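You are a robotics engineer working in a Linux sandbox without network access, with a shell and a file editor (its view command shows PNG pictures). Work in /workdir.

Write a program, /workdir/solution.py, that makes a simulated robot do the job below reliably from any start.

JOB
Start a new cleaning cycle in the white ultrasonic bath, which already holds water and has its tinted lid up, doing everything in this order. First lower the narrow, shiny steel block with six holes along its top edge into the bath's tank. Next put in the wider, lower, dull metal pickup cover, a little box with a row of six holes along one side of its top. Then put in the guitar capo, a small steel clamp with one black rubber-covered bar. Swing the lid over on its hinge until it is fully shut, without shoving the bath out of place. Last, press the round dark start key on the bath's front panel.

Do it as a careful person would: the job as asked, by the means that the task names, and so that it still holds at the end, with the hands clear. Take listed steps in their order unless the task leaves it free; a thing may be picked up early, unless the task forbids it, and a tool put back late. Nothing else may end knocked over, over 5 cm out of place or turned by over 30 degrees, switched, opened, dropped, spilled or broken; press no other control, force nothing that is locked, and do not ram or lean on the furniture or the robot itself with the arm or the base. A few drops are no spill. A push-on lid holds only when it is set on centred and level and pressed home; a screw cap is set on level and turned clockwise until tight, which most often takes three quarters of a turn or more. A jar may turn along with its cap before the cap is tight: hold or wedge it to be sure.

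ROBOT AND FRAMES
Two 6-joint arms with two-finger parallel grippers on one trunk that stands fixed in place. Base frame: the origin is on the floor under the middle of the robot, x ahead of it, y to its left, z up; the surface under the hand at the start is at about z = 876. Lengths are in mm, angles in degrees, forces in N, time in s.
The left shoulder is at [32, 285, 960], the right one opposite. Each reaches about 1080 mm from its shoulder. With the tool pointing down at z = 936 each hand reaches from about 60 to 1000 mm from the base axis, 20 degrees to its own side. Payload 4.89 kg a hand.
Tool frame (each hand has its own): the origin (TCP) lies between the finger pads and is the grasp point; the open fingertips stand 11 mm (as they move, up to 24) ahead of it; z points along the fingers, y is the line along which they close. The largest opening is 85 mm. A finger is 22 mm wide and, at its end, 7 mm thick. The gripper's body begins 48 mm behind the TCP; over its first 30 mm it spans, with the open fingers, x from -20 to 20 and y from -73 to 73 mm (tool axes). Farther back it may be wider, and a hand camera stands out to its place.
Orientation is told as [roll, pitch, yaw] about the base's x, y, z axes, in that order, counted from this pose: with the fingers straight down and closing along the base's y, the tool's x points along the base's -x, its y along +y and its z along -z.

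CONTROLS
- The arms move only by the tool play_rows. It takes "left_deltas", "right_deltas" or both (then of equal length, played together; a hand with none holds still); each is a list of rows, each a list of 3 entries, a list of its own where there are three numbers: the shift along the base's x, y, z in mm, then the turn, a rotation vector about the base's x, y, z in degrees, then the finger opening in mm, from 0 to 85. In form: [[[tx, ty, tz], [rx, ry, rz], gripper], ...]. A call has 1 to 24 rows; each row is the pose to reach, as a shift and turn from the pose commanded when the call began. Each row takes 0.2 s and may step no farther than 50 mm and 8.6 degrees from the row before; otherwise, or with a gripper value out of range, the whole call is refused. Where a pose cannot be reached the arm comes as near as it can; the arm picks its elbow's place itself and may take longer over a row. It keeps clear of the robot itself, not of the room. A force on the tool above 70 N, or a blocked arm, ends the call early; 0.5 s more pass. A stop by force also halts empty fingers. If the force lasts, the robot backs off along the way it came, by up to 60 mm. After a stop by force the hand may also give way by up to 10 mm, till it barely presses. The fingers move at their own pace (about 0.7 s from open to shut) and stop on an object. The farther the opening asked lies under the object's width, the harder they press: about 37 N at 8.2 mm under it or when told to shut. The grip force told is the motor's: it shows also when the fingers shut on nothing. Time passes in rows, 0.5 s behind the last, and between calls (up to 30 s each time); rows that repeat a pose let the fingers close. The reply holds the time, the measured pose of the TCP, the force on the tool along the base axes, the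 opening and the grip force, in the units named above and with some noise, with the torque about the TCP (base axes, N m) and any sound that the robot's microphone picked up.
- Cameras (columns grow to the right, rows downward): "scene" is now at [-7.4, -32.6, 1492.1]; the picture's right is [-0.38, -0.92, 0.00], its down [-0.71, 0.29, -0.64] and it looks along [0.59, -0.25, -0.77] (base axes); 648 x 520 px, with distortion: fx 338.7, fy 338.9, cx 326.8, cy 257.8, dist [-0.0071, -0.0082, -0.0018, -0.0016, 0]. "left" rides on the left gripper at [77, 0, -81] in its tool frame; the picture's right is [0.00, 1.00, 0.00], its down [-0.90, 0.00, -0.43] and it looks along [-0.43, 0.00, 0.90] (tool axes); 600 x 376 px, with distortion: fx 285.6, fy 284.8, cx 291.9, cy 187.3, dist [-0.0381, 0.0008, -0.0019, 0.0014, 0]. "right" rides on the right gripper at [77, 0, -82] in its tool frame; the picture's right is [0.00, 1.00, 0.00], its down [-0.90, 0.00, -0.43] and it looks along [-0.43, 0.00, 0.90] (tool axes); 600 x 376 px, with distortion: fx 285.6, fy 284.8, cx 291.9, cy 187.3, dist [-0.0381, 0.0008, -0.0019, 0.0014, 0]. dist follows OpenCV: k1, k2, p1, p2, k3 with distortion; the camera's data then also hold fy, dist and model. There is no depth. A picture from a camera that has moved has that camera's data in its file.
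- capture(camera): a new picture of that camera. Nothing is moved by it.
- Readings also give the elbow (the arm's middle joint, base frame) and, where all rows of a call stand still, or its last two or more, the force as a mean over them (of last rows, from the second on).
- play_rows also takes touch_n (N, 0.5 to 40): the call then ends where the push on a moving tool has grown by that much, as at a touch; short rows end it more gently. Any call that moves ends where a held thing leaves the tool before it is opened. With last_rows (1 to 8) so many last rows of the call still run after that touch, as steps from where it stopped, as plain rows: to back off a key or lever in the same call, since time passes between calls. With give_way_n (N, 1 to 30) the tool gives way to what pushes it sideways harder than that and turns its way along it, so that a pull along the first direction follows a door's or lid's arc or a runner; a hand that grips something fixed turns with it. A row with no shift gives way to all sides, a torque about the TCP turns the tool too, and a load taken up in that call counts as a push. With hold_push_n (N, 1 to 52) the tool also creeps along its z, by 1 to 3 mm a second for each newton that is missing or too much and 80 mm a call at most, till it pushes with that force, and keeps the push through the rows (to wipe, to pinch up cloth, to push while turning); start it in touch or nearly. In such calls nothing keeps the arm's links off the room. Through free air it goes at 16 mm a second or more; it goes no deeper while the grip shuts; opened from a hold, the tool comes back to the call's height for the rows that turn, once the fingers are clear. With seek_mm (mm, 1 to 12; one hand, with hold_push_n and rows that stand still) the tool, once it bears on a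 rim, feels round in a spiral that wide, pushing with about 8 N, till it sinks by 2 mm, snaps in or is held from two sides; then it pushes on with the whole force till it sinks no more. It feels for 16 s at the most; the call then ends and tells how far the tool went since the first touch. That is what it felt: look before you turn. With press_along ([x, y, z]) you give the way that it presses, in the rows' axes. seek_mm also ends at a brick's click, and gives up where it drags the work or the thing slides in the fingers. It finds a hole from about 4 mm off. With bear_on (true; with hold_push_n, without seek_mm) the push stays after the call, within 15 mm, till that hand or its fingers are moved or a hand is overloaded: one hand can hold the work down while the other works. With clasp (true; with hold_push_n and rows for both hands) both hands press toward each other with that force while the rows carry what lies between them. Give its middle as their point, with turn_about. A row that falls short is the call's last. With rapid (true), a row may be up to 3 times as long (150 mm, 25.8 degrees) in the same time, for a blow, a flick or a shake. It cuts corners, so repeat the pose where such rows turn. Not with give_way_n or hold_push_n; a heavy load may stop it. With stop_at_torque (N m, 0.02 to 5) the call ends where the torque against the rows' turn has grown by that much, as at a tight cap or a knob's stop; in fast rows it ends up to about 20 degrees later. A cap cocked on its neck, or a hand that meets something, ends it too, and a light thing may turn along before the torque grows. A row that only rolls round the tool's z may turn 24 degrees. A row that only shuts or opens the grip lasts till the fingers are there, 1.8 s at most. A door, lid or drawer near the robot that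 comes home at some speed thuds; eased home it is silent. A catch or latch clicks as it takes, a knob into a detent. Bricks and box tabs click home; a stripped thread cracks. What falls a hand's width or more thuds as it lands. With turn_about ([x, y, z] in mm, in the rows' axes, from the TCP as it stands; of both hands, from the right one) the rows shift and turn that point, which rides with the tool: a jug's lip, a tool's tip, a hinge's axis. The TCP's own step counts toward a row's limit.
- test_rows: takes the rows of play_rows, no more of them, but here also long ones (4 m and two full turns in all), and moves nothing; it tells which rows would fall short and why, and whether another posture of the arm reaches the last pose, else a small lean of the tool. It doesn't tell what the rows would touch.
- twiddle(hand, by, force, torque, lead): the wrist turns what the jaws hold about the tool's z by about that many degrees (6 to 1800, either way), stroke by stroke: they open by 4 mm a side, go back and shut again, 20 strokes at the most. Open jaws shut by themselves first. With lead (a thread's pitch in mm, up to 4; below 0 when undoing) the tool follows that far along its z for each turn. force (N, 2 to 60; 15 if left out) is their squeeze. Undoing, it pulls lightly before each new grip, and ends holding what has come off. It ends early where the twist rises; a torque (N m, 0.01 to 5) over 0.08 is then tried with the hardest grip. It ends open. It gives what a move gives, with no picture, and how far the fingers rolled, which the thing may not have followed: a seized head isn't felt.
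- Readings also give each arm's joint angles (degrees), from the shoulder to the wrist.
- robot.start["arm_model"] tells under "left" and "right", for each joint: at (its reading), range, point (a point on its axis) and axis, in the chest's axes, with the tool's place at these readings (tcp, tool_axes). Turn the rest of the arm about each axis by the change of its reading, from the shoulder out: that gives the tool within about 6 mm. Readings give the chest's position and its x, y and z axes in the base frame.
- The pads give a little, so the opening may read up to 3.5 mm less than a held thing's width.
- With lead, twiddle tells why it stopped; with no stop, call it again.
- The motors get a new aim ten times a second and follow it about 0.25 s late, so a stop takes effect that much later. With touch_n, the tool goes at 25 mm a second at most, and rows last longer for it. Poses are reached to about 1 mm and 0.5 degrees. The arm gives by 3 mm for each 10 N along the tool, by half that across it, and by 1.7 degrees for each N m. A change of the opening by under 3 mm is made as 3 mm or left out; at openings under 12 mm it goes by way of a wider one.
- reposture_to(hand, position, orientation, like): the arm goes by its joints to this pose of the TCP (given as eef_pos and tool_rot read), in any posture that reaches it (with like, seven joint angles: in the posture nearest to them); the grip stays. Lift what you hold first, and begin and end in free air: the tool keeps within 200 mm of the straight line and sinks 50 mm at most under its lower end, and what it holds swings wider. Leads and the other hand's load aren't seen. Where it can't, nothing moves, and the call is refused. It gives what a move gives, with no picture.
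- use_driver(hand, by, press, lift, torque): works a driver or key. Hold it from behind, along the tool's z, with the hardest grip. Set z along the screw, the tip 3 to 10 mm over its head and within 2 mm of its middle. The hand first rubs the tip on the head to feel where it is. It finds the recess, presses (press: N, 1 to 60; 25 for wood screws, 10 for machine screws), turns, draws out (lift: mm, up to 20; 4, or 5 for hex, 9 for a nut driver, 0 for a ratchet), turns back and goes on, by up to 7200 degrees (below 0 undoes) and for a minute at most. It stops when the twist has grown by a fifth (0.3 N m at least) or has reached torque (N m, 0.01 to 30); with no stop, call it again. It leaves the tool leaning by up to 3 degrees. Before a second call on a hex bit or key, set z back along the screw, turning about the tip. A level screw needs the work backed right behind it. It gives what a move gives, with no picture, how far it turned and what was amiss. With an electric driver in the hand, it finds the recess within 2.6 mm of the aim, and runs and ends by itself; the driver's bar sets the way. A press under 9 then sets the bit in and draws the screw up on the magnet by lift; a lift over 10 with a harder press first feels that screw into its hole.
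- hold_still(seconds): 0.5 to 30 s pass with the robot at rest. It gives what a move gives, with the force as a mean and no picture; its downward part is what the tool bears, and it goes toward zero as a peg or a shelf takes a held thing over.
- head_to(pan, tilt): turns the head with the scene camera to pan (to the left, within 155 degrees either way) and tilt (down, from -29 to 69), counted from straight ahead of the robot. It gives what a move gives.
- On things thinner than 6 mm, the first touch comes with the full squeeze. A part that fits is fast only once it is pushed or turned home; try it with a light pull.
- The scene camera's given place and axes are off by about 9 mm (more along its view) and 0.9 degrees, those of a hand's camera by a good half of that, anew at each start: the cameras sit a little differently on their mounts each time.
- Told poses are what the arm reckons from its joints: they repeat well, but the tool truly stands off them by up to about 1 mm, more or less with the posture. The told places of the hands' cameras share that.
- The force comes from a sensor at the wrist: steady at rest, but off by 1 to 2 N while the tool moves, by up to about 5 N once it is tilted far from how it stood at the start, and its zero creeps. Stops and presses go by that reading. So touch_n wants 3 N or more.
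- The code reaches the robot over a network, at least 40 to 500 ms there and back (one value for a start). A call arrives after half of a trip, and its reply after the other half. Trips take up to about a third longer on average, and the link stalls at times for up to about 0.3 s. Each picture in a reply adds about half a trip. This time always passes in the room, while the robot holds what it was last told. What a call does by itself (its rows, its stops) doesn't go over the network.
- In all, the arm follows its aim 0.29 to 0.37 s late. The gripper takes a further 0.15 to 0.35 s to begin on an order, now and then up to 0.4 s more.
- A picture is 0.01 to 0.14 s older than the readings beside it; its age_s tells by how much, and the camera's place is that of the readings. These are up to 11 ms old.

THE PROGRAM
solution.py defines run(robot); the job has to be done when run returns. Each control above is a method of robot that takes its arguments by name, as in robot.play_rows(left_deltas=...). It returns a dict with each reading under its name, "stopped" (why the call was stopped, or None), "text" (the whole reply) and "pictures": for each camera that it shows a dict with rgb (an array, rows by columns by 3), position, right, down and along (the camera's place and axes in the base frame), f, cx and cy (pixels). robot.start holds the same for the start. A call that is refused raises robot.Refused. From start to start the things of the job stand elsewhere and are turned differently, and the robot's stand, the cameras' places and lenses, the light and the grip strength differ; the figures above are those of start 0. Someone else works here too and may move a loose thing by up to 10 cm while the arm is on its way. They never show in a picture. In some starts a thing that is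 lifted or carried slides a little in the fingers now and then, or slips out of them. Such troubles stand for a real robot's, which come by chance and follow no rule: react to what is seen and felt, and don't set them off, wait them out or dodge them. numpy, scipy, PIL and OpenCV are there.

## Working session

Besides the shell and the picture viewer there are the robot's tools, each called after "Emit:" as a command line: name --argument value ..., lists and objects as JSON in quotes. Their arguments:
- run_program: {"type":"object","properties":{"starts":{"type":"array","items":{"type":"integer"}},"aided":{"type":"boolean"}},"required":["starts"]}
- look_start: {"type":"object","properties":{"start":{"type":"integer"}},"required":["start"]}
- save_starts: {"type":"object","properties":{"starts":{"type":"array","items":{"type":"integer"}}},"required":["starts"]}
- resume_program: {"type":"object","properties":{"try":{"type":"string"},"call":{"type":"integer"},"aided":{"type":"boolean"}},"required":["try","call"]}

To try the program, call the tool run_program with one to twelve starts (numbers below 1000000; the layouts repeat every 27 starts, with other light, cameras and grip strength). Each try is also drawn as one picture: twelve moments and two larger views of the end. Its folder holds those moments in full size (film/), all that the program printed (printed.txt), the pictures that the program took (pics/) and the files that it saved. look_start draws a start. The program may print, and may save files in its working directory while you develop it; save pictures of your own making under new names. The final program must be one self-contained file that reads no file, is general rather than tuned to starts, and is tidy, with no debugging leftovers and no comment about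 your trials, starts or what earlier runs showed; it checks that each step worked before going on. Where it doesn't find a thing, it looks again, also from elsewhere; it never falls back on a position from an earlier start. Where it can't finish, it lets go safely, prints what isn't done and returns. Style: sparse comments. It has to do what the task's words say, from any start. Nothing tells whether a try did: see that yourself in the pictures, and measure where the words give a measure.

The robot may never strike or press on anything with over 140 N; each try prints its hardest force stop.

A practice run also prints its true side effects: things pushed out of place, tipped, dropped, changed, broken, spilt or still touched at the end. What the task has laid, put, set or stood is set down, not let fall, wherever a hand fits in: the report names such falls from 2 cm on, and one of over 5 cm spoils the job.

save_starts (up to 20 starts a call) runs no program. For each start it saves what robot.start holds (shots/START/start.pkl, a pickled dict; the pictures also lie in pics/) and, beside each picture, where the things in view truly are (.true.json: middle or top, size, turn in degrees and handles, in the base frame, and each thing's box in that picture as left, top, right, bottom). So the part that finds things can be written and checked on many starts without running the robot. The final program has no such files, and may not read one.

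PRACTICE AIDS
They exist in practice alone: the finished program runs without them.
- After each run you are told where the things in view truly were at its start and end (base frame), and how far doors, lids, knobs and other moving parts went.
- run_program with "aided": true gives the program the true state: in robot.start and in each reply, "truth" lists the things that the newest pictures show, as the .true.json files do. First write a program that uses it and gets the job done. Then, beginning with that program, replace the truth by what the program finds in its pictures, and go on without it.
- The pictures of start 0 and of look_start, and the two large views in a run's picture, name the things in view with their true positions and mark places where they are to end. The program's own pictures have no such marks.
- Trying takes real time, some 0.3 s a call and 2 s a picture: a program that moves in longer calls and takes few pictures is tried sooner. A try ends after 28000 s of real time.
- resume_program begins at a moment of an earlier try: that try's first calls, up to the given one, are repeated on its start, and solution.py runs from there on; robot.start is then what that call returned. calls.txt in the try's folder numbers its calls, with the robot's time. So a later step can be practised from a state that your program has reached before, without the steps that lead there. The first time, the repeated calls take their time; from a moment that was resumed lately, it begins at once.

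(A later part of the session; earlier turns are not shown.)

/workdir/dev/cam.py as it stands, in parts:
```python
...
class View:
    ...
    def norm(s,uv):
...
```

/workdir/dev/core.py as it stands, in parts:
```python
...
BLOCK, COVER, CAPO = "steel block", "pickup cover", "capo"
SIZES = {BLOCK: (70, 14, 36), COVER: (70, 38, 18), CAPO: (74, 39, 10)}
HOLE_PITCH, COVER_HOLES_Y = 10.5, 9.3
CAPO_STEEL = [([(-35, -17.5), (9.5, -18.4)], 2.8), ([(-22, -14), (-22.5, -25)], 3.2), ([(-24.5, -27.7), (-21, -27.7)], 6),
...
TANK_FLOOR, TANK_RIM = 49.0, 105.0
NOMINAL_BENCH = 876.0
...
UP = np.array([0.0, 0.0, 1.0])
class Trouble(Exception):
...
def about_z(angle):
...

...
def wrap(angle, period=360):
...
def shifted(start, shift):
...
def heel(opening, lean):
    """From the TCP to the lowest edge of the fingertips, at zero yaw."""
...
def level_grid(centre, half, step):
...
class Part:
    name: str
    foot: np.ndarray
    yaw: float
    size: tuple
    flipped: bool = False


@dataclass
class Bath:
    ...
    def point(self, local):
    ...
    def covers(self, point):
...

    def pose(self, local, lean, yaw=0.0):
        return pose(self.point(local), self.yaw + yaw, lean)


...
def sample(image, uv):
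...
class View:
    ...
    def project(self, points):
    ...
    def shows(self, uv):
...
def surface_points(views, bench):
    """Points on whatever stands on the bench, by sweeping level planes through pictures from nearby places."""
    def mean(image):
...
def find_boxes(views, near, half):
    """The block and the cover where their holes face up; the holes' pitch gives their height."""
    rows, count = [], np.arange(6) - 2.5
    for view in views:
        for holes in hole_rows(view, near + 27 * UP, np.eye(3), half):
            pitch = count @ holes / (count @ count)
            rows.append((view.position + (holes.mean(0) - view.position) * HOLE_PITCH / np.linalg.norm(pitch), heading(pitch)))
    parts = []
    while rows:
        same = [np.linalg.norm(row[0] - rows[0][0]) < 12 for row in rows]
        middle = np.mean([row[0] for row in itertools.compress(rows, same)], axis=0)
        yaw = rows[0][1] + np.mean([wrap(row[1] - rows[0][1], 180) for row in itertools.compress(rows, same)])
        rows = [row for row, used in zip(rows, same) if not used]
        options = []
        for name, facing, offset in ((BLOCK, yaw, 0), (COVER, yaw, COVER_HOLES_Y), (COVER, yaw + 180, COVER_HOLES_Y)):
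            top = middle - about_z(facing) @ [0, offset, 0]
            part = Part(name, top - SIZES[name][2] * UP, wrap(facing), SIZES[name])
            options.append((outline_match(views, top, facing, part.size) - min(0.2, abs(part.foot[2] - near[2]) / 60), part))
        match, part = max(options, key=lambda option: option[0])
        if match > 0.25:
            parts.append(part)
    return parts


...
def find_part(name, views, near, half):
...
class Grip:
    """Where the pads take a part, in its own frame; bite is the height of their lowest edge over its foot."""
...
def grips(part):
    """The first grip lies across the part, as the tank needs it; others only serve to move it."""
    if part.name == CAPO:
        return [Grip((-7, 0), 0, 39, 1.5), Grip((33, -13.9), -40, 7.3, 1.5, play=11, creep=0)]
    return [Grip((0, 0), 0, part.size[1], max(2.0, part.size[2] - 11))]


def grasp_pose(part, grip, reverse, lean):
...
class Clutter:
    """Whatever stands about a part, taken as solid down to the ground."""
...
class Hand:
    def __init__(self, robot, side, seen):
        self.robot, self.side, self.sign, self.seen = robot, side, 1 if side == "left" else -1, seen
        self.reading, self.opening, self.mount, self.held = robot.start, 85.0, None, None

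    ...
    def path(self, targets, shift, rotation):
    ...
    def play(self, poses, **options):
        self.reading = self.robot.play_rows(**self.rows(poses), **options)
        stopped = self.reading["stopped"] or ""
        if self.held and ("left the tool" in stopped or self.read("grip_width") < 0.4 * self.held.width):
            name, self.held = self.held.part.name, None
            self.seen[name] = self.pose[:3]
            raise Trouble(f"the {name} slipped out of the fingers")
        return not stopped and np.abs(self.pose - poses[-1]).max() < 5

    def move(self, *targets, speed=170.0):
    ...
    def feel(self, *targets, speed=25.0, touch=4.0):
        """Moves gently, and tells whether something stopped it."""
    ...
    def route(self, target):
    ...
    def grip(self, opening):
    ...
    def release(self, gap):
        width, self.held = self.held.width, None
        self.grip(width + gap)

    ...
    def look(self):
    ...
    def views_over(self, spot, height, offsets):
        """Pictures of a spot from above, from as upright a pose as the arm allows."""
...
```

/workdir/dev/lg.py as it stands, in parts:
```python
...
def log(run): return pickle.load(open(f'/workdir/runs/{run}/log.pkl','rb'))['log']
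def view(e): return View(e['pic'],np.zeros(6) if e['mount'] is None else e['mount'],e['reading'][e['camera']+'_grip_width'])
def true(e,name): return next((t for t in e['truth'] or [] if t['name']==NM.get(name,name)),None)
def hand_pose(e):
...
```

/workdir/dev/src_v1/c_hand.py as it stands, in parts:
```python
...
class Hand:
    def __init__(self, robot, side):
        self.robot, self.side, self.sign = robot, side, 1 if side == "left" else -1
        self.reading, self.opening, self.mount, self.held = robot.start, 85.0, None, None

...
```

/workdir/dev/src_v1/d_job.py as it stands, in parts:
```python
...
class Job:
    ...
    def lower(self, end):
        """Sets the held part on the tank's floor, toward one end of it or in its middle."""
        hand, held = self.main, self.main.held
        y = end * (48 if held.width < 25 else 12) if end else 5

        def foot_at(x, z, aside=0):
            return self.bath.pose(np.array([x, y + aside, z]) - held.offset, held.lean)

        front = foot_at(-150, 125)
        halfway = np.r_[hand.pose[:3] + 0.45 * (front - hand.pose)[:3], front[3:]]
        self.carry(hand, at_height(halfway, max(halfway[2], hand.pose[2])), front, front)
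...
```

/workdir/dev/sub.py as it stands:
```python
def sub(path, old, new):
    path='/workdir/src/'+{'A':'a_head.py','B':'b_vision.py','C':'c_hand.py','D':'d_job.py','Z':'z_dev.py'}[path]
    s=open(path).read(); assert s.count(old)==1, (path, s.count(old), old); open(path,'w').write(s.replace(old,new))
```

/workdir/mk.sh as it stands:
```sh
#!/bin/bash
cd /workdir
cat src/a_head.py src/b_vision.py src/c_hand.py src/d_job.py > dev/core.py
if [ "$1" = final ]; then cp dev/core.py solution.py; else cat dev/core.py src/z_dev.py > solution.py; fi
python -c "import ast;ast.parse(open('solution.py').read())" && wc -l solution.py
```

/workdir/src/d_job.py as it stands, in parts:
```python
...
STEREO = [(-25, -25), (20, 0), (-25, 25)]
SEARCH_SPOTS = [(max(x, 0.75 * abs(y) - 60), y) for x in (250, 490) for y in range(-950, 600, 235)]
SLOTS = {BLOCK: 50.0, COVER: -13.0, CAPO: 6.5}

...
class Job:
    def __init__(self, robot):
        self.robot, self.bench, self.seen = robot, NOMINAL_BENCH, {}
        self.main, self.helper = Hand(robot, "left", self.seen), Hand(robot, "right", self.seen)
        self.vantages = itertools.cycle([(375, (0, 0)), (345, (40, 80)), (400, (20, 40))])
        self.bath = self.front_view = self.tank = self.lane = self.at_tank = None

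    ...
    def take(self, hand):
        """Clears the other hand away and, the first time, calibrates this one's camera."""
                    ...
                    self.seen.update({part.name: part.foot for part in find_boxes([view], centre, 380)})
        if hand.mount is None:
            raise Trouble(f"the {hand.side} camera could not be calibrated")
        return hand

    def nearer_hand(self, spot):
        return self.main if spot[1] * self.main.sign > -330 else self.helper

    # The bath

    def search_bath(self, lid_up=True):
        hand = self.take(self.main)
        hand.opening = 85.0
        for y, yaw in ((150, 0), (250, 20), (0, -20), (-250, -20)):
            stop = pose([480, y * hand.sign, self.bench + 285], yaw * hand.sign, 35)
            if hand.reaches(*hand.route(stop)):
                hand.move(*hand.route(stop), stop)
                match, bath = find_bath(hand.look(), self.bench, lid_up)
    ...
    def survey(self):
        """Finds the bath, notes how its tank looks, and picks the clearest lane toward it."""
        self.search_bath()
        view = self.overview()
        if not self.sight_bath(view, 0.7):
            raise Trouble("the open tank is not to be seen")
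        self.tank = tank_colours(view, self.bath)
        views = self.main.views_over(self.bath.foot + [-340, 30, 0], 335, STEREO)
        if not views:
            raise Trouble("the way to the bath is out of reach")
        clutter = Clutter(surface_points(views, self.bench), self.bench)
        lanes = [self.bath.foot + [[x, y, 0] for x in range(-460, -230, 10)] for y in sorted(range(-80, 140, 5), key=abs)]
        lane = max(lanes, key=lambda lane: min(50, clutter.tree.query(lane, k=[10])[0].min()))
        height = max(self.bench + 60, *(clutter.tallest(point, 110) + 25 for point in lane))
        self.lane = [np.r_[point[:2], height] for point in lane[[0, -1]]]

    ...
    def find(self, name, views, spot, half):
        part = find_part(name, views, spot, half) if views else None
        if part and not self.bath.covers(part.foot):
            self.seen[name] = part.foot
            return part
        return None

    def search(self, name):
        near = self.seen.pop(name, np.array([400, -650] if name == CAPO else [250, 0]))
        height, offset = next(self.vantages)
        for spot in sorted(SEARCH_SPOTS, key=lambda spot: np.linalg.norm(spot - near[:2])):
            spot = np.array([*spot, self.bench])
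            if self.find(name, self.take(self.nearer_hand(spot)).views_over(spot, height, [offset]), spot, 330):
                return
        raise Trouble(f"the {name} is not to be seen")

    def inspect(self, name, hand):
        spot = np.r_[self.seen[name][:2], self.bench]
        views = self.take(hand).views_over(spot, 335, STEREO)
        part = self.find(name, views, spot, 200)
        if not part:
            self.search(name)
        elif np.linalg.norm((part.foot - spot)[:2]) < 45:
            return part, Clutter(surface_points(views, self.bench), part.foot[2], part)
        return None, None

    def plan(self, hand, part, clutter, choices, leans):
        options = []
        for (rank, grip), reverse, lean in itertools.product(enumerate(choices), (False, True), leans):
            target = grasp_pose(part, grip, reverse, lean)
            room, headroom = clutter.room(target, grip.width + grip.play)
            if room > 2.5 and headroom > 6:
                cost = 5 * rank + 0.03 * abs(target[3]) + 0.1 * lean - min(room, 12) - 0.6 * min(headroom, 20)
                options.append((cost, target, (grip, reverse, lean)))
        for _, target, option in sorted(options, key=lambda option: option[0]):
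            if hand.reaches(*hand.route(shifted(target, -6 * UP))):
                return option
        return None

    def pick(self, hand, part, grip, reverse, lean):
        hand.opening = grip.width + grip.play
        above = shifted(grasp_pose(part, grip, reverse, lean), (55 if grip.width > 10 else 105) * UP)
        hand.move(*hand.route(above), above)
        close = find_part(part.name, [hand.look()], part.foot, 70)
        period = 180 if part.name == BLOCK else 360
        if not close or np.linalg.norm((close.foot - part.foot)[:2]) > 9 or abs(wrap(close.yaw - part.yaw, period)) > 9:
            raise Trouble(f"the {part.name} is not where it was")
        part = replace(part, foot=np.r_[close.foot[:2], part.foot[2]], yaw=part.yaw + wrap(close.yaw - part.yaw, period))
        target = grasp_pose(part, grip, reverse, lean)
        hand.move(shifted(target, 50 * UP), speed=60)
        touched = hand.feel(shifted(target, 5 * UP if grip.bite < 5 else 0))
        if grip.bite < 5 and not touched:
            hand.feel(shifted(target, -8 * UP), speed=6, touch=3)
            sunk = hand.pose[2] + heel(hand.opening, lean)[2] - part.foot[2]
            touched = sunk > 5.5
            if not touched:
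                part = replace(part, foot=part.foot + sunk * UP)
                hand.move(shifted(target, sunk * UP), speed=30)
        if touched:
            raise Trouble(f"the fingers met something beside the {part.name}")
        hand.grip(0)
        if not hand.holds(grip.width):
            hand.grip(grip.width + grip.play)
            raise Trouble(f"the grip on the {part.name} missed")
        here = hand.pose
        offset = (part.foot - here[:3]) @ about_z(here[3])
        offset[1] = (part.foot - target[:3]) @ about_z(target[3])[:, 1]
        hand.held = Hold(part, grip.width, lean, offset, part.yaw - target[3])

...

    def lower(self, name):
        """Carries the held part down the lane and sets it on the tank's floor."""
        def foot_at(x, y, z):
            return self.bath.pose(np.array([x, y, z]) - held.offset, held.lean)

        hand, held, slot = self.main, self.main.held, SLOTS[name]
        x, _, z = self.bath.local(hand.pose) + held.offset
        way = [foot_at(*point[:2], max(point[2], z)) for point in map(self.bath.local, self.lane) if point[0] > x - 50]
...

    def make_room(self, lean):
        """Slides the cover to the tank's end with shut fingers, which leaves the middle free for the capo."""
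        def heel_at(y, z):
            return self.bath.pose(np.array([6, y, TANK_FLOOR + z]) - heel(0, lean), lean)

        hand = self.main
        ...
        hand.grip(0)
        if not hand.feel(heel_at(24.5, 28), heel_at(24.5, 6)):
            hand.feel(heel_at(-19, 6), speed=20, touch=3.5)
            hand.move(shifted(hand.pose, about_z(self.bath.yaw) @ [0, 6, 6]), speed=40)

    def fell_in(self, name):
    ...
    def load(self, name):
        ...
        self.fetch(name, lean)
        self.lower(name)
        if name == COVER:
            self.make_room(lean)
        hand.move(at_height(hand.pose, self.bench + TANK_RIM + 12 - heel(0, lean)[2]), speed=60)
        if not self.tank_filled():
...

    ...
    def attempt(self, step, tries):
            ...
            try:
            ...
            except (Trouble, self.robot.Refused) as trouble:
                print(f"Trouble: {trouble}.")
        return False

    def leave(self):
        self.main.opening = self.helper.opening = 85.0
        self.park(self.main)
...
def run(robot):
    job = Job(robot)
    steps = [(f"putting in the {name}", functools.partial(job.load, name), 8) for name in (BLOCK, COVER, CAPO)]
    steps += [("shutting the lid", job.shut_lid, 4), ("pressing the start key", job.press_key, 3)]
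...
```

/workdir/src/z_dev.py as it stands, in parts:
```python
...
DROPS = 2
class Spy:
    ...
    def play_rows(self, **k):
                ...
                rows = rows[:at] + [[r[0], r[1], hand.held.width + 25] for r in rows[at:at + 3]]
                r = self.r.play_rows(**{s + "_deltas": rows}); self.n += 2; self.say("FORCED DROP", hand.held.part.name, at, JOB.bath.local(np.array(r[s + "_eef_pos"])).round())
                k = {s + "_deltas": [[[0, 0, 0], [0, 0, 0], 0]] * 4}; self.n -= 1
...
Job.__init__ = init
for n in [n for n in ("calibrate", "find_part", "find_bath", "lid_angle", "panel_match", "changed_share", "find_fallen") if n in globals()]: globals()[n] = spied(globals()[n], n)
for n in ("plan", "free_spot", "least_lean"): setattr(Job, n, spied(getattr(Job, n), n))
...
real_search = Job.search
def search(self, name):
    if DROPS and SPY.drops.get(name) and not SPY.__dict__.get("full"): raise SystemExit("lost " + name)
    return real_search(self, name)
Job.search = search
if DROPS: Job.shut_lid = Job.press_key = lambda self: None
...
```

```bash
cd /workdir; for r in runs/017*; do echo $r; grep -A4 "FORCED" $r/trace.txt | grep "FORCED\|TRUE trem\|TRUE pick\|TRUE capo" | tr '\n' ' ' | sed 's/  */ /g;s/FORCED DROP/\n  /g'; echo; done | cut -c1-200; cd dev; cat > t8.py <<'E'
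from lg import *
ims=[]
for run,nm in (('017_start130',BLOCK),('017_start134',BLOCK),('017_start109',BLOCK),('017_start110',BLOCK),('017_start132',CAPO),('017_start137',CAPO)):
    L=log(run); row=[]
    for e in L[-3:-1]:
        v=view(e); t=true(e,nm); c=np.array(t['centre']); uv=v.project(c[None])[0]
        im=e['pic']['rgb'][...,::-1].copy()
        crop=cv2.getRectSubPix(im,(140,140),tuple(map(float,uv))); row.append(cv2.resize(crop,(350,350),interpolation=cv2.INTER_CUBIC))
    print(run,t); ims.append(np.hstack(row))
cv2.imwrite('/workdir/v/a.jpg',np.vstack([np.hstack(ims[i:i+2]) for i in (0,2,4)]))
E
python t8.py
```

```text
runs/017_start109

   steel block 3 [-353. 50. 111.] TRUE tremolo block [494.0, 251.0, 883.0] -10.0 90 
runs/017_start110

   steel block 17 [-146. 50. 171.] TRUE tremolo block [769.0, 122.0, 883.0] -31.0 90 
runs/017_start130

   steel block 7 [-524. 29. 220.] TRUE tremolo block [312.0, 550.0, 883.0] -7.0 90 
runs/017_start132

   steel block 5 [-489. -30. 112.] TRUE tremolo block [428.0, -83.0, 894.0] -38.0 0 
   pickup cover 12 [-167. 2. 136.] TRUE pickup cover [694.0, 76.0, 885.0] -175.0 0 
   capo 14 [-517. -436. 168.] TRUE capo [381.0, -538.0, 881.0] -149.0 180 
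   capo 0 [-527. -505. 85.] TRUE capo [383.0, -533.0, 892.0] -117.0 90 
runs/017_start133

   steel block 14 [-436. 49. 112.] TRUE tremolo block [415.0, 111.0, 894.0] -2.0 0 
   pickup cover 19 [-144. -13. 152.] TRUE pickup cover [763.0, 85.0, 885.0] -167.0 0 
   capo 16 [-509. -239. 158.] TRUE capo [400.0, -185.0, 881.0] 127.0 180 
runs/017_start134

   steel block 11 [-317. 50. 111.] TRUE tremolo block [564.0, 207.0, 883.0] -174.0 90 
runs/017_start136

   steel block 3 [-353. 49. 111.] TRUE tremolo block [475.0, 239.0, 894.0] 7.0 0 
   pickup cover 0 [-476. -17. 91.] TRUE pickup cover [419.0, 88.0, 885.0] 39.0 0 
   capo 20 [-533. -399. 136.] TRUE capo [389.0, -249.0, 881.0] -118.0 0 
   capo 12 [-383. 50. 87.] TRUE capo [450.0, 247.0, 881.0] -167.0 0 
runs/017_start137

   steel block 5 [-488. -73. 112.] TRUE tremolo block [449.0, 48.0, 894.0] -44.0 0 
   steel block 9 [-200. 37. 142.] TRUE tremolo block [683.0, 124.0, 894.0] -31.0 0 
   capo 17 [-541. -224. 96.] TRUE capo [394.0, -111.0, 892.0] 168.0 90 
017_start130 {'name': 'tremolo block', 'centre': [312.0, 550.0, 883.0], 'size': [70.0, 14.0, 36.0], 'yaw': -7.0, 'tilt': 90, 'foot_top_z': [876.0, 890.0]}
017_start134 {'name': 'tremolo block', 'centre': [564.0, 207.0, 883.0], 'size': [70.0, 14.0, 36.0], 'yaw': -174.0, 'tilt': 90, 'foot_top_z': [876.0, 890.0]}
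017_start109 {'name': 'tremolo block', 'centre': [494.0, 251.0, 883.0], 'size': [70.0, 14.0, 36.0], 'yaw': -10.0, 'tilt': 90, 'foot_top_z': [876.0, 890.0]}
017_start110 {'name': 'tremolo block', 'centre': [769.0, 122.0, 883.0], 'size': [70.0, 14.0, 36.0], 'yaw': -31.0, 'tilt': 90, 'foot_top_z': [876.0, 890.0]}
017_start132 {'name': 'capo', 'centre': [383.0, -533.0, 892.0], 'size': [74.0, 49.0, 10.0], 'yaw': -117.0, 'tilt': 90, 'foot_top_z': [849.0, 934.0]}
017_start137 {'name': 'capo', 'centre': [394.0, -111.0, 892.0], 'size': [74.0, 49.0, 10.0], 'yaw': 168.0, 'tilt': 90, 'foot_top_z': [849.0, 934.0]}
```

View /workdir/v/a.jpg

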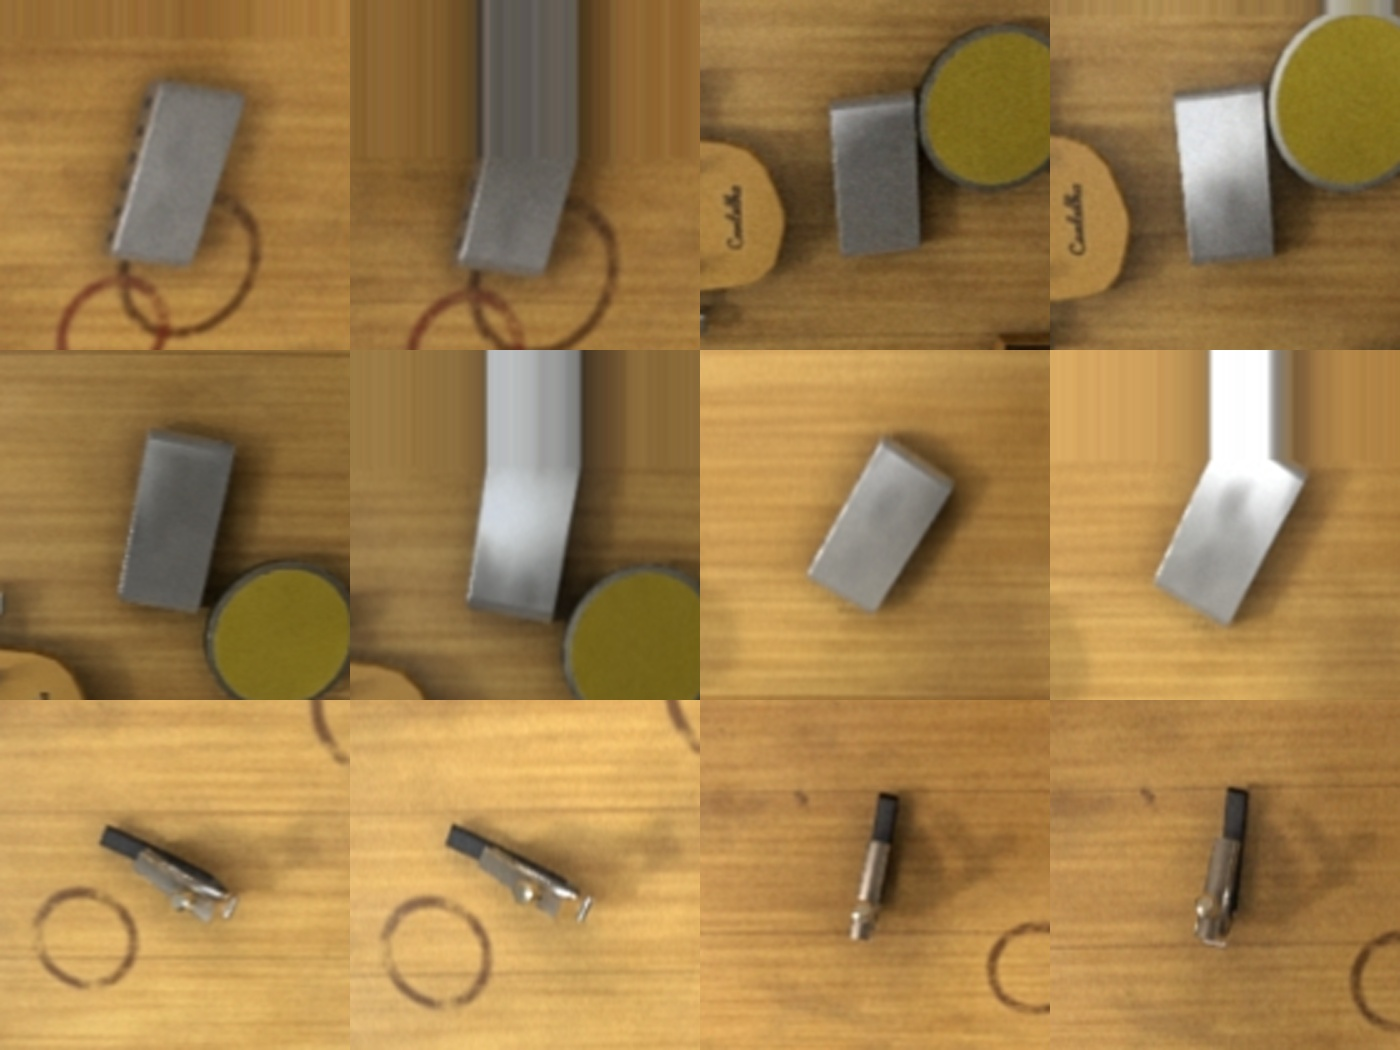

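```bash
cd /workdir/dev; cat > t9.py <<'E'
from lg import *
ims=[]
for run,nm in (('017_start130',BLOCK),('017_start134',BLOCK),('017_start109',BLOCK),('017_start110',BLOCK),('017_start132',CAPO),('017_start137',CAPO)):
    L=log(run); V=[view(e) for e in L[-3:]]; c=np.array(true(L[-1],nm)['centre']); c[2]=876
    P=surface_points(V,876); P=P[P[:,2]>881]; H=125
    g=level_grid(c+[0,0,12],H-.5,1.0)
    im=np.ascontiguousarray(sample(V[0].rgb,V[0].project(g)).astype(np.uint8)[...,::-1]); a=im.copy()
    for p in P: cv2.circle(im,(int(p[0]-c[0]+H),int(p[1]-c[1]+H)),1,(255,0,0) if p[2]<886 else (0,255,0) if p[2]<895 else (0,0,255),-1)
    ch=[]
    for v in V:
        uv=v.project(g); t=np.log(sample(v.rgb,uv)+6); k=t[...,2]-t[...,0]; m=v.shows(uv); ch.append(np.where(m,k-np.median(k[m]),np.nan))
    k=np.nan_to_num(np.nanmean(ch,0))
    ims.append(np.hstack([a,im,np.repeat(np.clip(60+200*k,0,255)[...,None],3,2).astype(np.uint8)]))
cv2.imwrite('/workdir/v/a.jpg',np.vstack([np.hstack(ims[i:i+2]) for i in (0,2,4)]))
E
python t9.py 2>/dev/null
```

```text
(no output)
```

View /workdir/v/a.jpg

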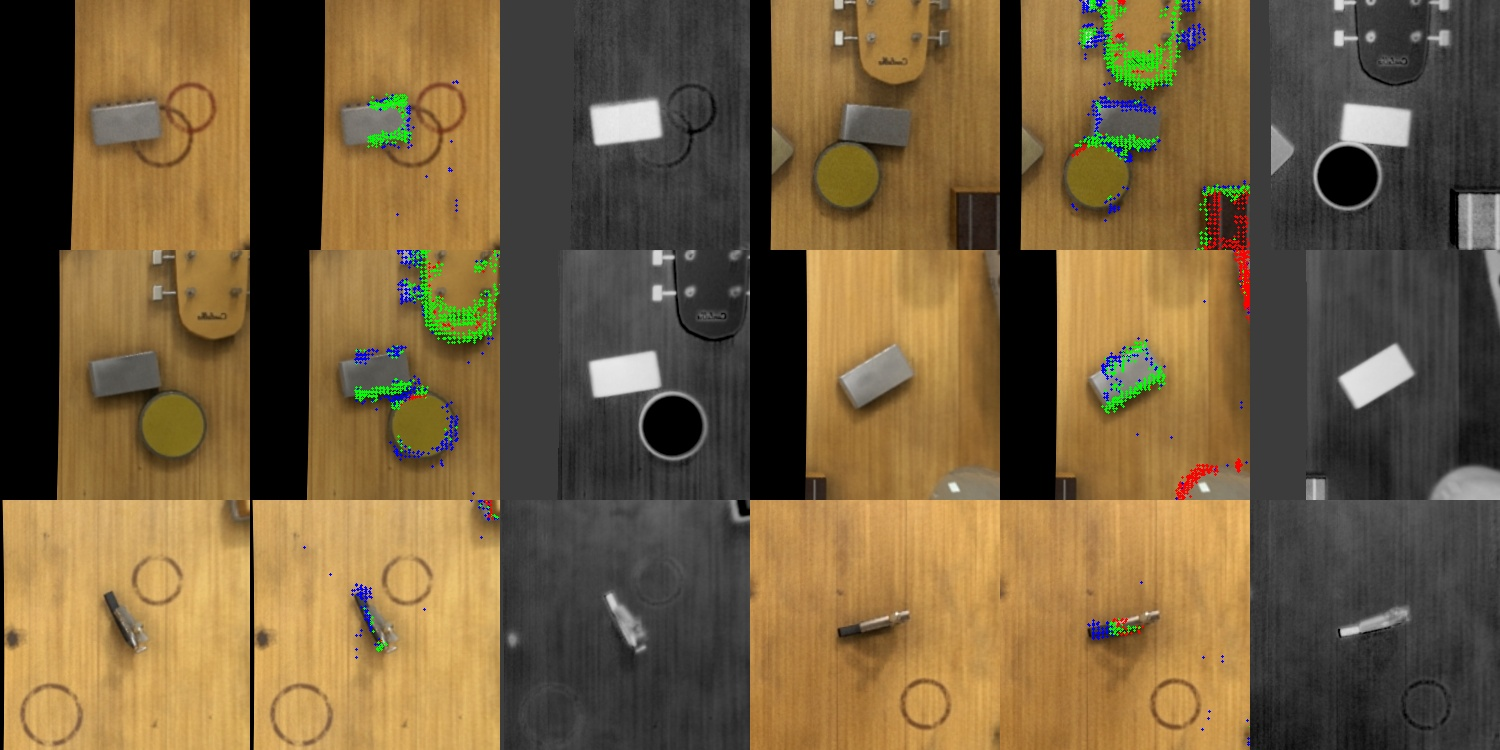

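```bash
cd /workdir/dev; cat > topple.py <<'E'
from core import *
STANCES = {BLOCK: [(70, 36, 14), (70, 14, 36)], COVER: [(70, 38, 18), (70, 18, 38)], CAPO: [(72, 10, 24)]}

def greyness(views, grid):
    """Near one on metal or rubber, near zero on the wood about it."""
    total = count = 0
    for view in views:
        uv = view.project(grid)
        red, _, blue = np.moveaxis(np.log(sample(view.rgb, uv) + 6), 2, 0)
        shown = view.shows(uv)
        if shown.any():
            tint, shine = blue - red - np.median((blue - red)[shown]), red - np.median(red[shown])
            total, count = total + shown * np.clip(np.maximum(2.5 * tint, shine - 0.3), 0, 1), count + shown
    return np.where(count, total / np.maximum(count, 1), 0.5).astype(np.float32)


def find_toppled(name, views, near, half):
    """Grey patches of the part's outline in a stance that hides its holes or its frame."""
    found = []
    for size in STANCES[name]:
        grid = level_grid(near + size[2] / 2 * UP, half, 1.0)
        grey, (x, y) = greyness(views, grid), np.array(size[:2]) / 2
        best = np.zeros_like(grey); yaws=np.zeros_like(grey)
        for yaw in range(0, 180, 6):
            u, v, _ = np.moveaxis(level_grid(np.zeros(3), 50, 1.0) @ about_z(yaw), 2, 0)
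            zones = [(abs(u) < x) & (abs(v) < y)] + [(abs(s * u - x - 6) < 4) & (abs(v) < y) for s in (1, -1)] + [(abs(u) < x) & (abs(s * v - y - 6) < 4) for s in (1, -1)]
            inside, *sides = (cv2.filter2D(grey, -1, zone / zone.sum()) for zone in zones)
            score = inside - 0.5 * np.max(sides, 0) - 0.5 * np.mean(sides, 0)
            yaws[score > best] = yaw; best = np.maximum(best, score)
        for row, column in zip(*np.nonzero((best == cv2.dilate(best, np.ones((61, 61)))) & (best > 0.3))):
            found.append((best[row, column], Part(name, grid[row, column] - size[2] / 2 * UP, yaws[row, column], size)))
    return sorted(found, key=lambda f: -f[0])
E
cat > t10.py <<'E'
from lg import *
from topple import *
import time,glob,os
for run,nm in (('017_start130',BLOCK),('017_start134',BLOCK),('017_start109',BLOCK),('017_start110',BLOCK),('017_start132',CAPO),('017_start137',CAPO)):
    L=log(run); V=[view(e) for e in L[-3:]]; t=true(L[-1],nm); c=np.array(t['centre']); near=np.r_[hand_pose(L[-2])[:2],876]
    t0=time.time(); F=find_toppled(nm,V,near,200)
    print(run,t['yaw'],f'{time.time()-t0:.1f}s',[(round(float(s),2),p.size[1],(p.foot-c)[:2].round(1).tolist(),float(p.yaw)) for s,p in F[:4]])
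bad={n:[] for n in STANCES}
for run in sorted(glob.glob('/workdir/runs/01[56]*'))[:9]:
    run=os.path.basename(run); L=log(run); i=0
    while i<len(L)-2:
        if all(e['tag']==L[i]['tag'] for e in L[i:i+3]) and re.match('inspect|survey|free',L[i]['tag']) if (re:=__import__('re')) else 0:
            V=[view(e) for e in L[i:i+3]]; near=np.r_[hand_pose(L[i+1])[:2],876]
            for nm in STANCES:
                for s,p in find_toppled(nm,V,near,200)[:3]:
                    T=min(L[i]['truth'],key=lambda t:np.linalg.norm(np.subtract(t['centre'],p.foot)[:2])); d=np.linalg.norm(np.subtract(T['centre'],p.foot)[:2])
                    bad[nm].append((round(float(s),2),p.size[1],T['name'] if d<40 else str(p.foot[:2].round())))
            i+=3
        else: i+=1
for nm,B in bad.items():
    seen={}
    for s,w,n in sorted(B,reverse=True): seen.setdefault((w,n),s)
    print(nm,list(seen.items())[:14])
E
time python t10.py
```

```text
017_start130 -7.0 1.9s [(0.85, 36, [1.5, -1.1], 174.0), (0.4, 14, [1.5, -5.1], 18.0), (0.4, 14, [212.5, -193.1], 90.0), (0.36, 14, [313.5, -193.1], 90.0)]
017_start134 -174.0 1.9s [(0.67, 36, [2.1, 0.6], 6.0), (0.42, 36, [121.1, 98.6], 24.0), (0.4, 36, [93.1, -183.4], 114.0), (0.39, 14, [82.1, -171.4], 138.0)]
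017_start109 -10.0 1.9s [(0.72, 36, [-0.3, -0.3], 168.0), (0.4, 36, [191.7, 103.7], 24.0), (0.39, 36, [160.7, -179.3], 114.0), (0.39, 14, [150.7, -169.3], 132.0)]
017_start110 -31.0 1.9s [(0.97, 36, [3.3, 0.4], 150.0), (0.46, 14, [-17.7, 222.4], 12.0), (0.45, 14, [47.3, 213.4], 78.0), (0.44, 14, [0.3, 1.4], 126.0)]
017_start132 -117.0 0.9s [(0.62, 10, [1.0, -3.6], 60.0), (0.4, 10, [109.0, -126.6], 90.0), (0.3, 10, [206.0, 142.4], 132.0)]
017_start137 168.0 0.9s [(0.74, 10, [-0.1, -2.3], 162.0), (0.41, 10, [132.9, 117.7], 90.0), (0.38, 10, [132.9, 163.7], 90.0), (0.33, 10, [195.9, 23.7], 54.0)]
steel block [((36, 'pickup cover'), 0.89), ((14, 'tremolo block'), 0.85), ((14, 'fret'), 0.66), ((36, '[593. -99.]'), 0.61), ((36, '[594. -98.]'), 0.6), ((36, 'vape pen'), 0.58), ((36, '[592. -99.]'), 0.57), ((14, 'earbud'), 0.55), ((36, 'tremolo block'), 0.53), ((36, 'capo'), 0.52), ((14, 'vape pen'), 0.52), ((14, 'pickup cover'), 0.52), ((14, 'third tuning key'), 0.49), ((14, '[628. -42.]'), 0.47)]
pickup cover [((38, 'pickup cover'), 0.91), ((18, 'tremolo block'), 0.86), ((18, 'fret'), 0.74), ((38, '[592. -98.]'), 0.63), ((38, '[594. -97.]'), 0.59), ((38, '[591. -98.]'), 0.59), ((18, 'earbud'), 0.59), ((38, 'vape pen'), 0.56), ((18, 'vape pen'), 0.54), ((38, 'capo'), 0.52), ((38, 'tremolo block'), 0.51), ((38, 'capo jaw'), 0.5), ((18, '[627. -42.]'), 0.47), ((38, 'fret'), 0.46)]
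capo [((10, 'tremolo block'), 0.75), ((10, 'fret'), 0.74), ((10, 'capo'), 0.55), ((10, '[627. -42.]'), 0.54), ((10, 'fifth tuning key'), 0.5), ((10, '[628. -79.]'), 0.5), ((10, '[627. -45.]'), 0.5), ((10, 'vape pen'), 0.49), ((10, 'pickup cover'), 0.48), ((10, '[868. 526.]'), 0.48), ((10, '[  648. -1024.]'), 0.48), ((10, 'third tuning key'), 0.47), ((10, 'fourth tuning key'), 0.45), ((10, '[ 642. -959.]'), 0.45)]
real	5m30.727s
user	5m31.562s
sys	0m0.809s
```

```bash
cd /workdir/dev; cat > topple.py <<'E'
from core import *
STANCES = {BLOCK: [(70, 36, 14), (70, 14, 36)], COVER: [(70, 38, 18), (70, 18, 38)], CAPO: [(50, 10, 40)]}

def metal_map(views, grid):
    total = count = 0
    for view in views:
        uv = view.project(grid)
        blue, shown = sample(view.blue, uv), view.shows(uv)
        total, count = total + shown * np.clip((blue - np.median(view.blue)) / 0.4, 0, 1), count + shown
    return np.where(count, total / np.maximum(count, 1), 0.5).astype(np.float32)


def find_toppled(name, views, near, half):
    found = []
    for size in STANCES[name]:
        grid = level_grid(near + size[2] / 2 * UP, half, 2.0)
        grey, (x, y) = metal_map(views, grid), np.array(size[:2]) / 2
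        scores = []
        for yaw in range(0, 180, 5):
            u, v, _ = np.moveaxis(level_grid(np.zeros(3), 50, 2.0) @ about_z(yaw), 2, 0)
            zones = [(abs(u) < x) & (abs(v) < y)] + [(abs(s * u - x - 6) < 4) & (abs(v) < y) for s in (1, -1)] + [(abs(u) < x) & (abs(s * v - y - 6) < 4) for s in (1, -1)]
            inside, *sides = (cv2.filter2D(grey, -1, zone / zone.sum()) for zone in zones)
            scores.append(inside - 0.5 * np.max(sides, 0) - 0.5 * np.mean(sides, 0))
        best, yaws = np.max(scores, 0), 5*np.argmax(scores, 0)
        for row, column in zip(*np.nonzero((best == cv2.dilate(best, np.ones((31, 31)))) & (best > 0.3))):
            found.append((best[row, column], Part(name, grid[row, column] - size[2] / 2 * UP, yaws[row, column], size)))
    return sorted(found, key=lambda f: -f[0])
E
time python t10.py
```

```text
017_start130 -7.0 0.7s [(0.91, 36, [1.5, -0.1], 175.0), (0.45, 14, [3.5, -6.1], 150.0)]
017_start134 -174.0 0.7s [(0.69, 36, [2.1, 0.6], 0.0), (0.36, 14, [0.1, -1.4], 30.0)]
017_start109 -10.0 0.7s [(0.72, 36, [0.7, -1.3], 170.0), (0.38, 14, [-1.3, -3.3], 15.0)]
017_start110 -31.0 0.7s [(0.76, 36, [3.3, 0.4], 150.0), (0.44, 14, [47.3, 212.4], 85.0), (0.42, 14, [-0.7, 0.4], 170.0)]
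017_start132 -117.0 0.3s [(0.37, 10, [141.0, -129.6], 155.0)]
017_start137 168.0 0.3s [(0.31, 10, [191.9, 49.7], 5.0)]
steel block [((14, '[ 686. -878.]'), 0.87), ((14, 'tremolo block'), 0.77), ((36, 'pickup cover'), 0.59), ((14, 'pickup cover'), 0.55), ((36, '[ 364. -608.]'), 0.52), ((14, 'bench brush'), 0.52), ((36, 'earbud'), 0.51), ((14, '[ 785. -646.]'), 0.5), ((36, '[ 361. -597.]'), 0.48), ((14, 'guitar pick'), 0.47), ((14, 'earbud'), 0.46), ((14, '[  645. -1008.]'), 0.45), ((36, '[ 414. -952.]'), 0.44), ((36, '[ 536. -974.]'), 0.42)]
pickup cover [((18, 'earbud'), 0.72), ((18, '[ 686. -878.]'), 0.72), ((18, 'tremolo block'), 0.66), ((38, 'pickup cover'), 0.6), ((18, 'guitar pick'), 0.57), ((38, '[ 364. -608.]'), 0.53), ((18, '[ 532. -974.]'), 0.51), ((38, 'earbud'), 0.5), ((18, '[ 681. -964.]'), 0.5), ((38, '[ 361. -597.]'), 0.48), ((18, 'pickup cover'), 0.47), ((38, '[ 414. -946.]'), 0.45), ((18, '[ 412. -930.]'), 0.45), ((18, '[  691. -1006.]'), 0.45)]
capo [((10, 'earbud'), 0.75), ((10, '[ 412. -656.]'), 0.65), ((10, '[ 610. -744.]'), 0.56), ((10, 'tremolo block'), 0.54), ((10, '[ 559. -796.]'), 0.54), ((10, '[ 681. -952.]'), 0.52), ((10, 'guitar pick'), 0.51), ((10, '[ 559. -744.]'), 0.51), ((10, '[586. -10.]'), 0.49), ((10, 'capo'), 0.47), ((10, '[ 560. -846.]'), 0.47), ((10, '[ 558. -498.]'), 0.47), ((10, 'fifth tuning key'), 0.46), ((10, '[ 608. -844.]'), 0.46)]
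real	1m53.335s
user	1m52.993s
sys	0m0.272s
```

```bash
cd /workdir/dev; python - <<'E'
from sub import sub
sub('A','''HOLE_PITCH,''','''TOPPLED_SIZES = {BLOCK: [(70, 36, 14), (70, 14, 36)], COVER: [(70, 38, 18), (70, 18, 38)], CAPO: [(72, 10, 24)]}
HOLE_PITCH,''')
sub('A','''    flipped: bool = False
''','''    flipped: bool = False
    toppled: bool = False
''')
sub('A','''    def pose(self, local, lean, yaw=0.0):
''','''    def top(self):
        points = self.point(level_grid(TANK_RIM * UP, 100, 5).reshape(-1, 3))
        return points[[self.covers(point) for point in points]]

    def pose(self, local, lean, yaw=0.0):
''')
sub('B','''        if match > 0.25:
''','''        if match > 0.25 and part.foot[2] > near[2] - 11:
''')
sub('B','''# The bath
''','''# Parts that have fallen over

def greyness(views, grid, unseen):
    """Near one on metal or rubber, near zero on the ground about it."""
    total = count = 0
    for view in views:
        uv = view.project(grid)
        red, _, blue = np.moveaxis(np.log(sample(view.rgb, uv) + 6), 2, 0)
        shown = view.shows(uv)
        if shown.any():
            tint, shine = (level - np.median(level[shown]) for level in (blue - red, red))
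            total, count = total + shown * np.clip(np.maximum(2.5 * tint, 1.5 * shine - 0.5), 0, 1), count + shown
    return np.where(count, total / np.maximum(count, 1), np.full(grid.shape[:2], unseen)).astype(np.float32)


def find_toppled(name, views, earlier, near):
    """A grey patch of the part's outline that shows no holes and was not there in earlier pictures."""
    options = []
    for size in TOPPLED_SIZES[name]:
        grid, (x, y, z) = level_grid(near, 220, 2.0), np.array(size) / 2
        grey = greyness(views, grid + z * UP, 0.5)
        new, scores = grey - greyness(earlier, grid + z * UP, 0.0), []
        for yaw in range(0, 180, 4):
            u, v, _ = np.moveaxis(level_grid(np.zeros(3), 50, 2.0) @ about_z(yaw), 2, 0)
            along, across = np.abs(u) < x, np.abs(v) < y
            zones = [zone for s in (1, -1) for zone in ((np.abs(s * u - x - 6) < 4) & across, (np.abs(s * v - y - 6) < 4) & along)]
            sides = [cv2.filter2D(grey, -1, zone / zone.sum()) for zone in zones]
            inside = cv2.filter2D(new, -1, (along & across) / (along & across).sum())
            scores.append(inside - (np.max(sides, axis=0) + np.mean(sides, axis=0)) / 2)
        best, yaws = np.max(scores, axis=0), 4.0 * np.argmax(scores, axis=0)
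        for index in zip(*np.nonzero((best == cv2.dilate(best, np.ones((31, 31)))) & (best > 0.5))):
            if not find_boxes(views, grid[index], 45):
                options.append((best[index], Part(name, grid[index], yaws[index], size, toppled=True)))
    return max(options, key=lambda option: option[0], default=(0, None))[1]


# The bath
''')
sub('C','''    if part.name == CAPO:
        return [Grip((-7, 0), 0, 39, 1.5), Grip((33, -13.9), -40, 7.3, 1.5, play=11, creep=0)]
    return [Grip((0, 0), 0, part.size[1], max(2.0, part.size[2] - 11))]
''','''    if part.name == CAPO and not part.toppled:
        return [Grip((-7, 0), 0, 39, 1.5), Grip((33, -13.9), -40, 7.3, 1.5, play=11, creep=0)]
    length, width, height = part.size
    bite = max(2.0, height - 11)
    return [Grip((x, 0), 0, width, bite) for x in (0, -20, 20)] + [Grip((0, 0), 90, length, bite, play=14)]
''')
sub('C','''    def __init__(self, robot, side, seen):
        self.robot, self.side, self.sign, self.seen = robot, side, 1 if side == "left" else -1, seen
''','''    def __init__(self, robot, side):
        self.robot, self.side, self.sign = robot, side, 1 if side == "left" else -1
''')
sub('C','''            self.seen[name] = self.pose[:3]
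            raise Trouble(f"the {name} slipped out of the fingers")
''','''            raise Slip(name, self.pose[:3])
''')
sub('C','self.grip(width + gap)','self.grip(min(width + gap, 85.0))')
sub('A','''    pass
''','''    pass


class Slip(Trouble):
    def __init__(self, name, place):
        super().__init__(f"the {name} slipped out of the fingers")
        self.name, self.place = name, place
''')
sub('D','''        self.robot, self.bench, self.seen = robot, NOMINAL_BENCH, {}
        self.main, self.helper = Hand(robot, "left", self.seen), Hand(robot, "right", self.seen)
''','''        self.robot, self.main, self.helper = robot, Hand(robot, "left"), Hand(robot, "right")
        self.bench, self.seen, self.dropped, self.failed_grasps = NOMINAL_BENCH, {}, set(), []
''')
sub('D','self.tank = self.lane = self.at_tank','self.tank = self.lane = self.lane_views = self.at_tank')
sub('D','''        self.lane = [np.r_[point[:2], height] for point in lane[[0, -1]]]''','''        self.lane, self.lane_views = [np.r_[point[:2], height] for point in lane[[0, -1]]], views''')
sub('D','''        if part and not self.bath.covers(part.foot):''','''        if views and not part and name in self.dropped:
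            part = find_toppled(name, views, self.lane_views, np.r_[self.seen[name][:2], self.bench])
        if part and not self.bath.covers(part.foot):''')
sub('D','near = self.seen.pop(name,','near = self.seen.get(name,')
sub('D','''        spot = np.r_[self.seen[name][:2], self.bench]
        views = self.take(hand).views_over(spot, 335, STEREO)
        part = self.find(name, views, spot, 200)
        if not part:
            self.search(name)
        elif np.linalg.norm((part.foot - spot)[:2]) < 45:
            return part, Clutter(surface_points(views, self.bench), part.foot[2], part)
''','''        last = self.seen[name]
        spot = np.array([min(last[0], self.bath.foot[0] - 110), last[1], self.bench])
        views = self.take(hand).views_over(spot, 335, STEREO)
        part = self.find(name, views, spot, 200)
        if not part:
            self.search(name)
        elif np.linalg.norm((part.foot - last)[:2]) < 45:
            return part, Clutter(np.vstack([surface_points(views, self.bench), self.bath.top()]), part.foot[2], part)
''')
sub('D','''            if room > 2.5 and headroom > 6:
                cost = 5 * rank + 0.03''','''            failures = sum(np.linalg.norm((target - failed)[:2]) < 12 and abs(wrap(target[3] - failed[3], 180)) < 20
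                           for failed in self.failed_grasps)
            if room > 2.5 and headroom > 6 and failures < 2:
                cost = 5 * rank + 15 * failures + 0.03''')
sub('D','''    def pick(self, hand, part, grip, reverse, lean):''','''    def sight_again(self, hand, part):
        close = find_part(part.name, [hand.look()], part.foot, 70)
        twist = close and wrap(close.yaw - part.yaw, 180 if part.name == BLOCK else 360)
        if not close or np.linalg.norm((close.foot - part.foot)[:2]) > 9 or abs(twist) > 9:
            raise Trouble(f"the {part.name} is not where it was")
        return replace(part, foot=np.r_[close.foot[:2], part.foot[2]], yaw=part.yaw + twist)

    def pick(self, hand, part, grip, reverse, lean):''')
sub('D','''        above = shifted(grasp_pose(part, grip, reverse, lean), (55 if grip.width > 10 else 105) * UP)
        hand.move(*hand.route(above), above)
        close = find_part(part.name, [hand.look()], part.foot, 70)
        period = 180 if part.name == BLOCK else 360
        if not close or np.linalg.norm((close.foot - part.foot)[:2]) > 9 or abs(wrap(close.yaw - part.yaw, period)) > 9:
            raise Trouble(f"the {part.name} is not where it was")
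        part = replace(part, foot=np.r_[close.foot[:2], part.foot[2]], yaw=part.yaw + wrap(close.yaw - part.yaw, period))
''','''        above = shifted(grasp_pose(part, grip, reverse, lean), (55 if grip.width > 10 else 105) * UP)
        self.failed_grasps.append(above)
        hand.move(*hand.route(above), above)
        if not part.toppled:
            part = self.sight_again(hand, part)
''')
sub('D','''        here = hand.pose
        offset =''','''        self.failed_grasps.pop()
        here = hand.pose
        offset =''')
sub('D','''    def lower(self, name):''','''    def lower(self, name, slot):''')
sub('D','''        hand, held, slot = self.main, self.main.held, SLOTS[name]''','''        hand, held = self.main, self.main.held''')
sub('D','''    def make_room(self, lean):
        """Slides the cover to the tank's end with shut fingers, which leaves the middle free for the capo."""
        def heel_at(y, z):
            return self.bath.pose(np.array([6, y, TANK_FLOOR + z]) - heel(0, lean), lean)
''','''    def make_room(self, end, lean):
        """Slides a wide part to the tank's end with shut fingers, which leaves the middle free for the capo."""
        def heel_at(y, z):
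            return self.bath.pose(np.array([6, end * y, TANK_FLOOR + z]) - heel(0, lean), lean)
''')
sub('D','''        if not hand.feel(heel_at(24.5, 28), heel_at(24.5, 6)):
            hand.feel(heel_at(-19, 6), speed=20, touch=3.5)
            hand.move(shifted(hand.pose, about_z(self.bath.yaw) @ [0, 6, 6]), speed=40)
''','''        if not hand.feel(heel_at(-24.5, 28), heel_at(-24.5, 6)):
            hand.feel(heel_at(19, 6), speed=20, touch=3.5)
            hand.move(shifted(hand.pose, about_z(self.bath.yaw) @ [0, -6 * end, 6]), speed=40)
''')
sub('D','''        self.lower(name)
        if name == COVER:
            self.make_room(lean)
''','''        end, wide = TANK_ENDS[name], hand.held.width > 25
        self.lower(name, end * (13 if wide else 50) if end else 6.5)
        if end and wide:
            self.make_room(end, lean)
''')
sub('D','SLOTS = {BLOCK: 50.0, COVER: -13.0, CAPO: 6.5}','TANK_ENDS = {BLOCK: 1, COVER: -1, CAPO: 0}')
sub('D','''                print(f"Trouble: {trouble}.")
''','''                print(f"Trouble: {trouble}.")
                if isinstance(trouble, Slip):
                    self.dropped.add(trouble.name)
                    self.seen[trouble.name] = trouble.place - [60, 0, 0]
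''')
sub('D','functools.partial(job.load, name), 8)','functools.partial(job.load, name), 10)')
sub('Z','"find_fallen"','"find_toppled"')
sub('Z','''    if DROPS and SPY.drops.get(name) and not SPY.__dict__.get("full"): raise SystemExit("lost " + name)
    return real_search(self, name)
''','''    try: return real_search(self, name)
    except Trouble:
        if DROPS: raise SystemExit("lost " + name)
        raise
''')
E
cd ..; ./mk.sh; cd dev; cat > t11.py <<'E'
from lg import *
for run,nm in (('017_start130',BLOCK),('017_start134',BLOCK),('017_start109',BLOCK),('017_start110',BLOCK),('017_start132',CAPO),('017_start137',CAPO)):
    L=log(run); V=[view(e) for e in L[-3:]]; t=true(L[-1],nm); c=np.array(t['centre']); near=np.r_[hand_pose(L[-2])[:2],876]
    E=[view(e) for e in L if e['tag'].startswith('survey')]
    print(run,len(E),t['yaw'],[(n,p and (p.size,(p.foot-c)[:2].round(1).tolist(),float(p.yaw))) for n in SIZES for p in [find_toppled(n,V,E,near)]])
E
python t11.py
```

```text
1216 solution.py
017_start130 3 -7.0 [('steel block', ((70, 36, 14), [1.5, -2.1], 176.0)), ('pickup cover', ((70, 38, 18), [1.5, -2.1], 172.0)), ('capo', None)]
017_start134 3 -174.0 [('steel block', ((70, 36, 14), [2.1, 0.6], 4.0)), ('pickup cover', ((70, 38, 18), [2.1, 0.6], 4.0)), ('capo', None)]
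017_start109 3 -10.0 [('steel block', ((70, 36, 14), [0.7, -1.3], 168.0)), ('pickup cover', ((70, 38, 18), [-1.3, 0.7], 172.0)), ('capo', None)]
017_start110 3 -31.0 [('steel block', ((70, 36, 14), [3.3, 0.4], 148.0)), ('pickup cover', ((70, 38, 18), [1.3, 0.4], 148.0)), ('capo', None)]
017_start132 3 -117.0 [('steel block', ((70, 14, 36), [1.0, -1.6], 60.0)), ('pickup cover', ((70, 18, 38), [-1.0, -3.6], 60.0)), ('capo', ((72, 10, 24), [1.0, -3.6], 60.0))]
017_start137 3 168.0 [('steel block', ((70, 14, 36), [-2.1, -0.3], 164.0)), ('pickup cover', ((70, 18, 38), [-2.1, -0.3], 164.0)), ('capo', ((72, 10, 24), [-0.1, -2.3], 164.0))]
```

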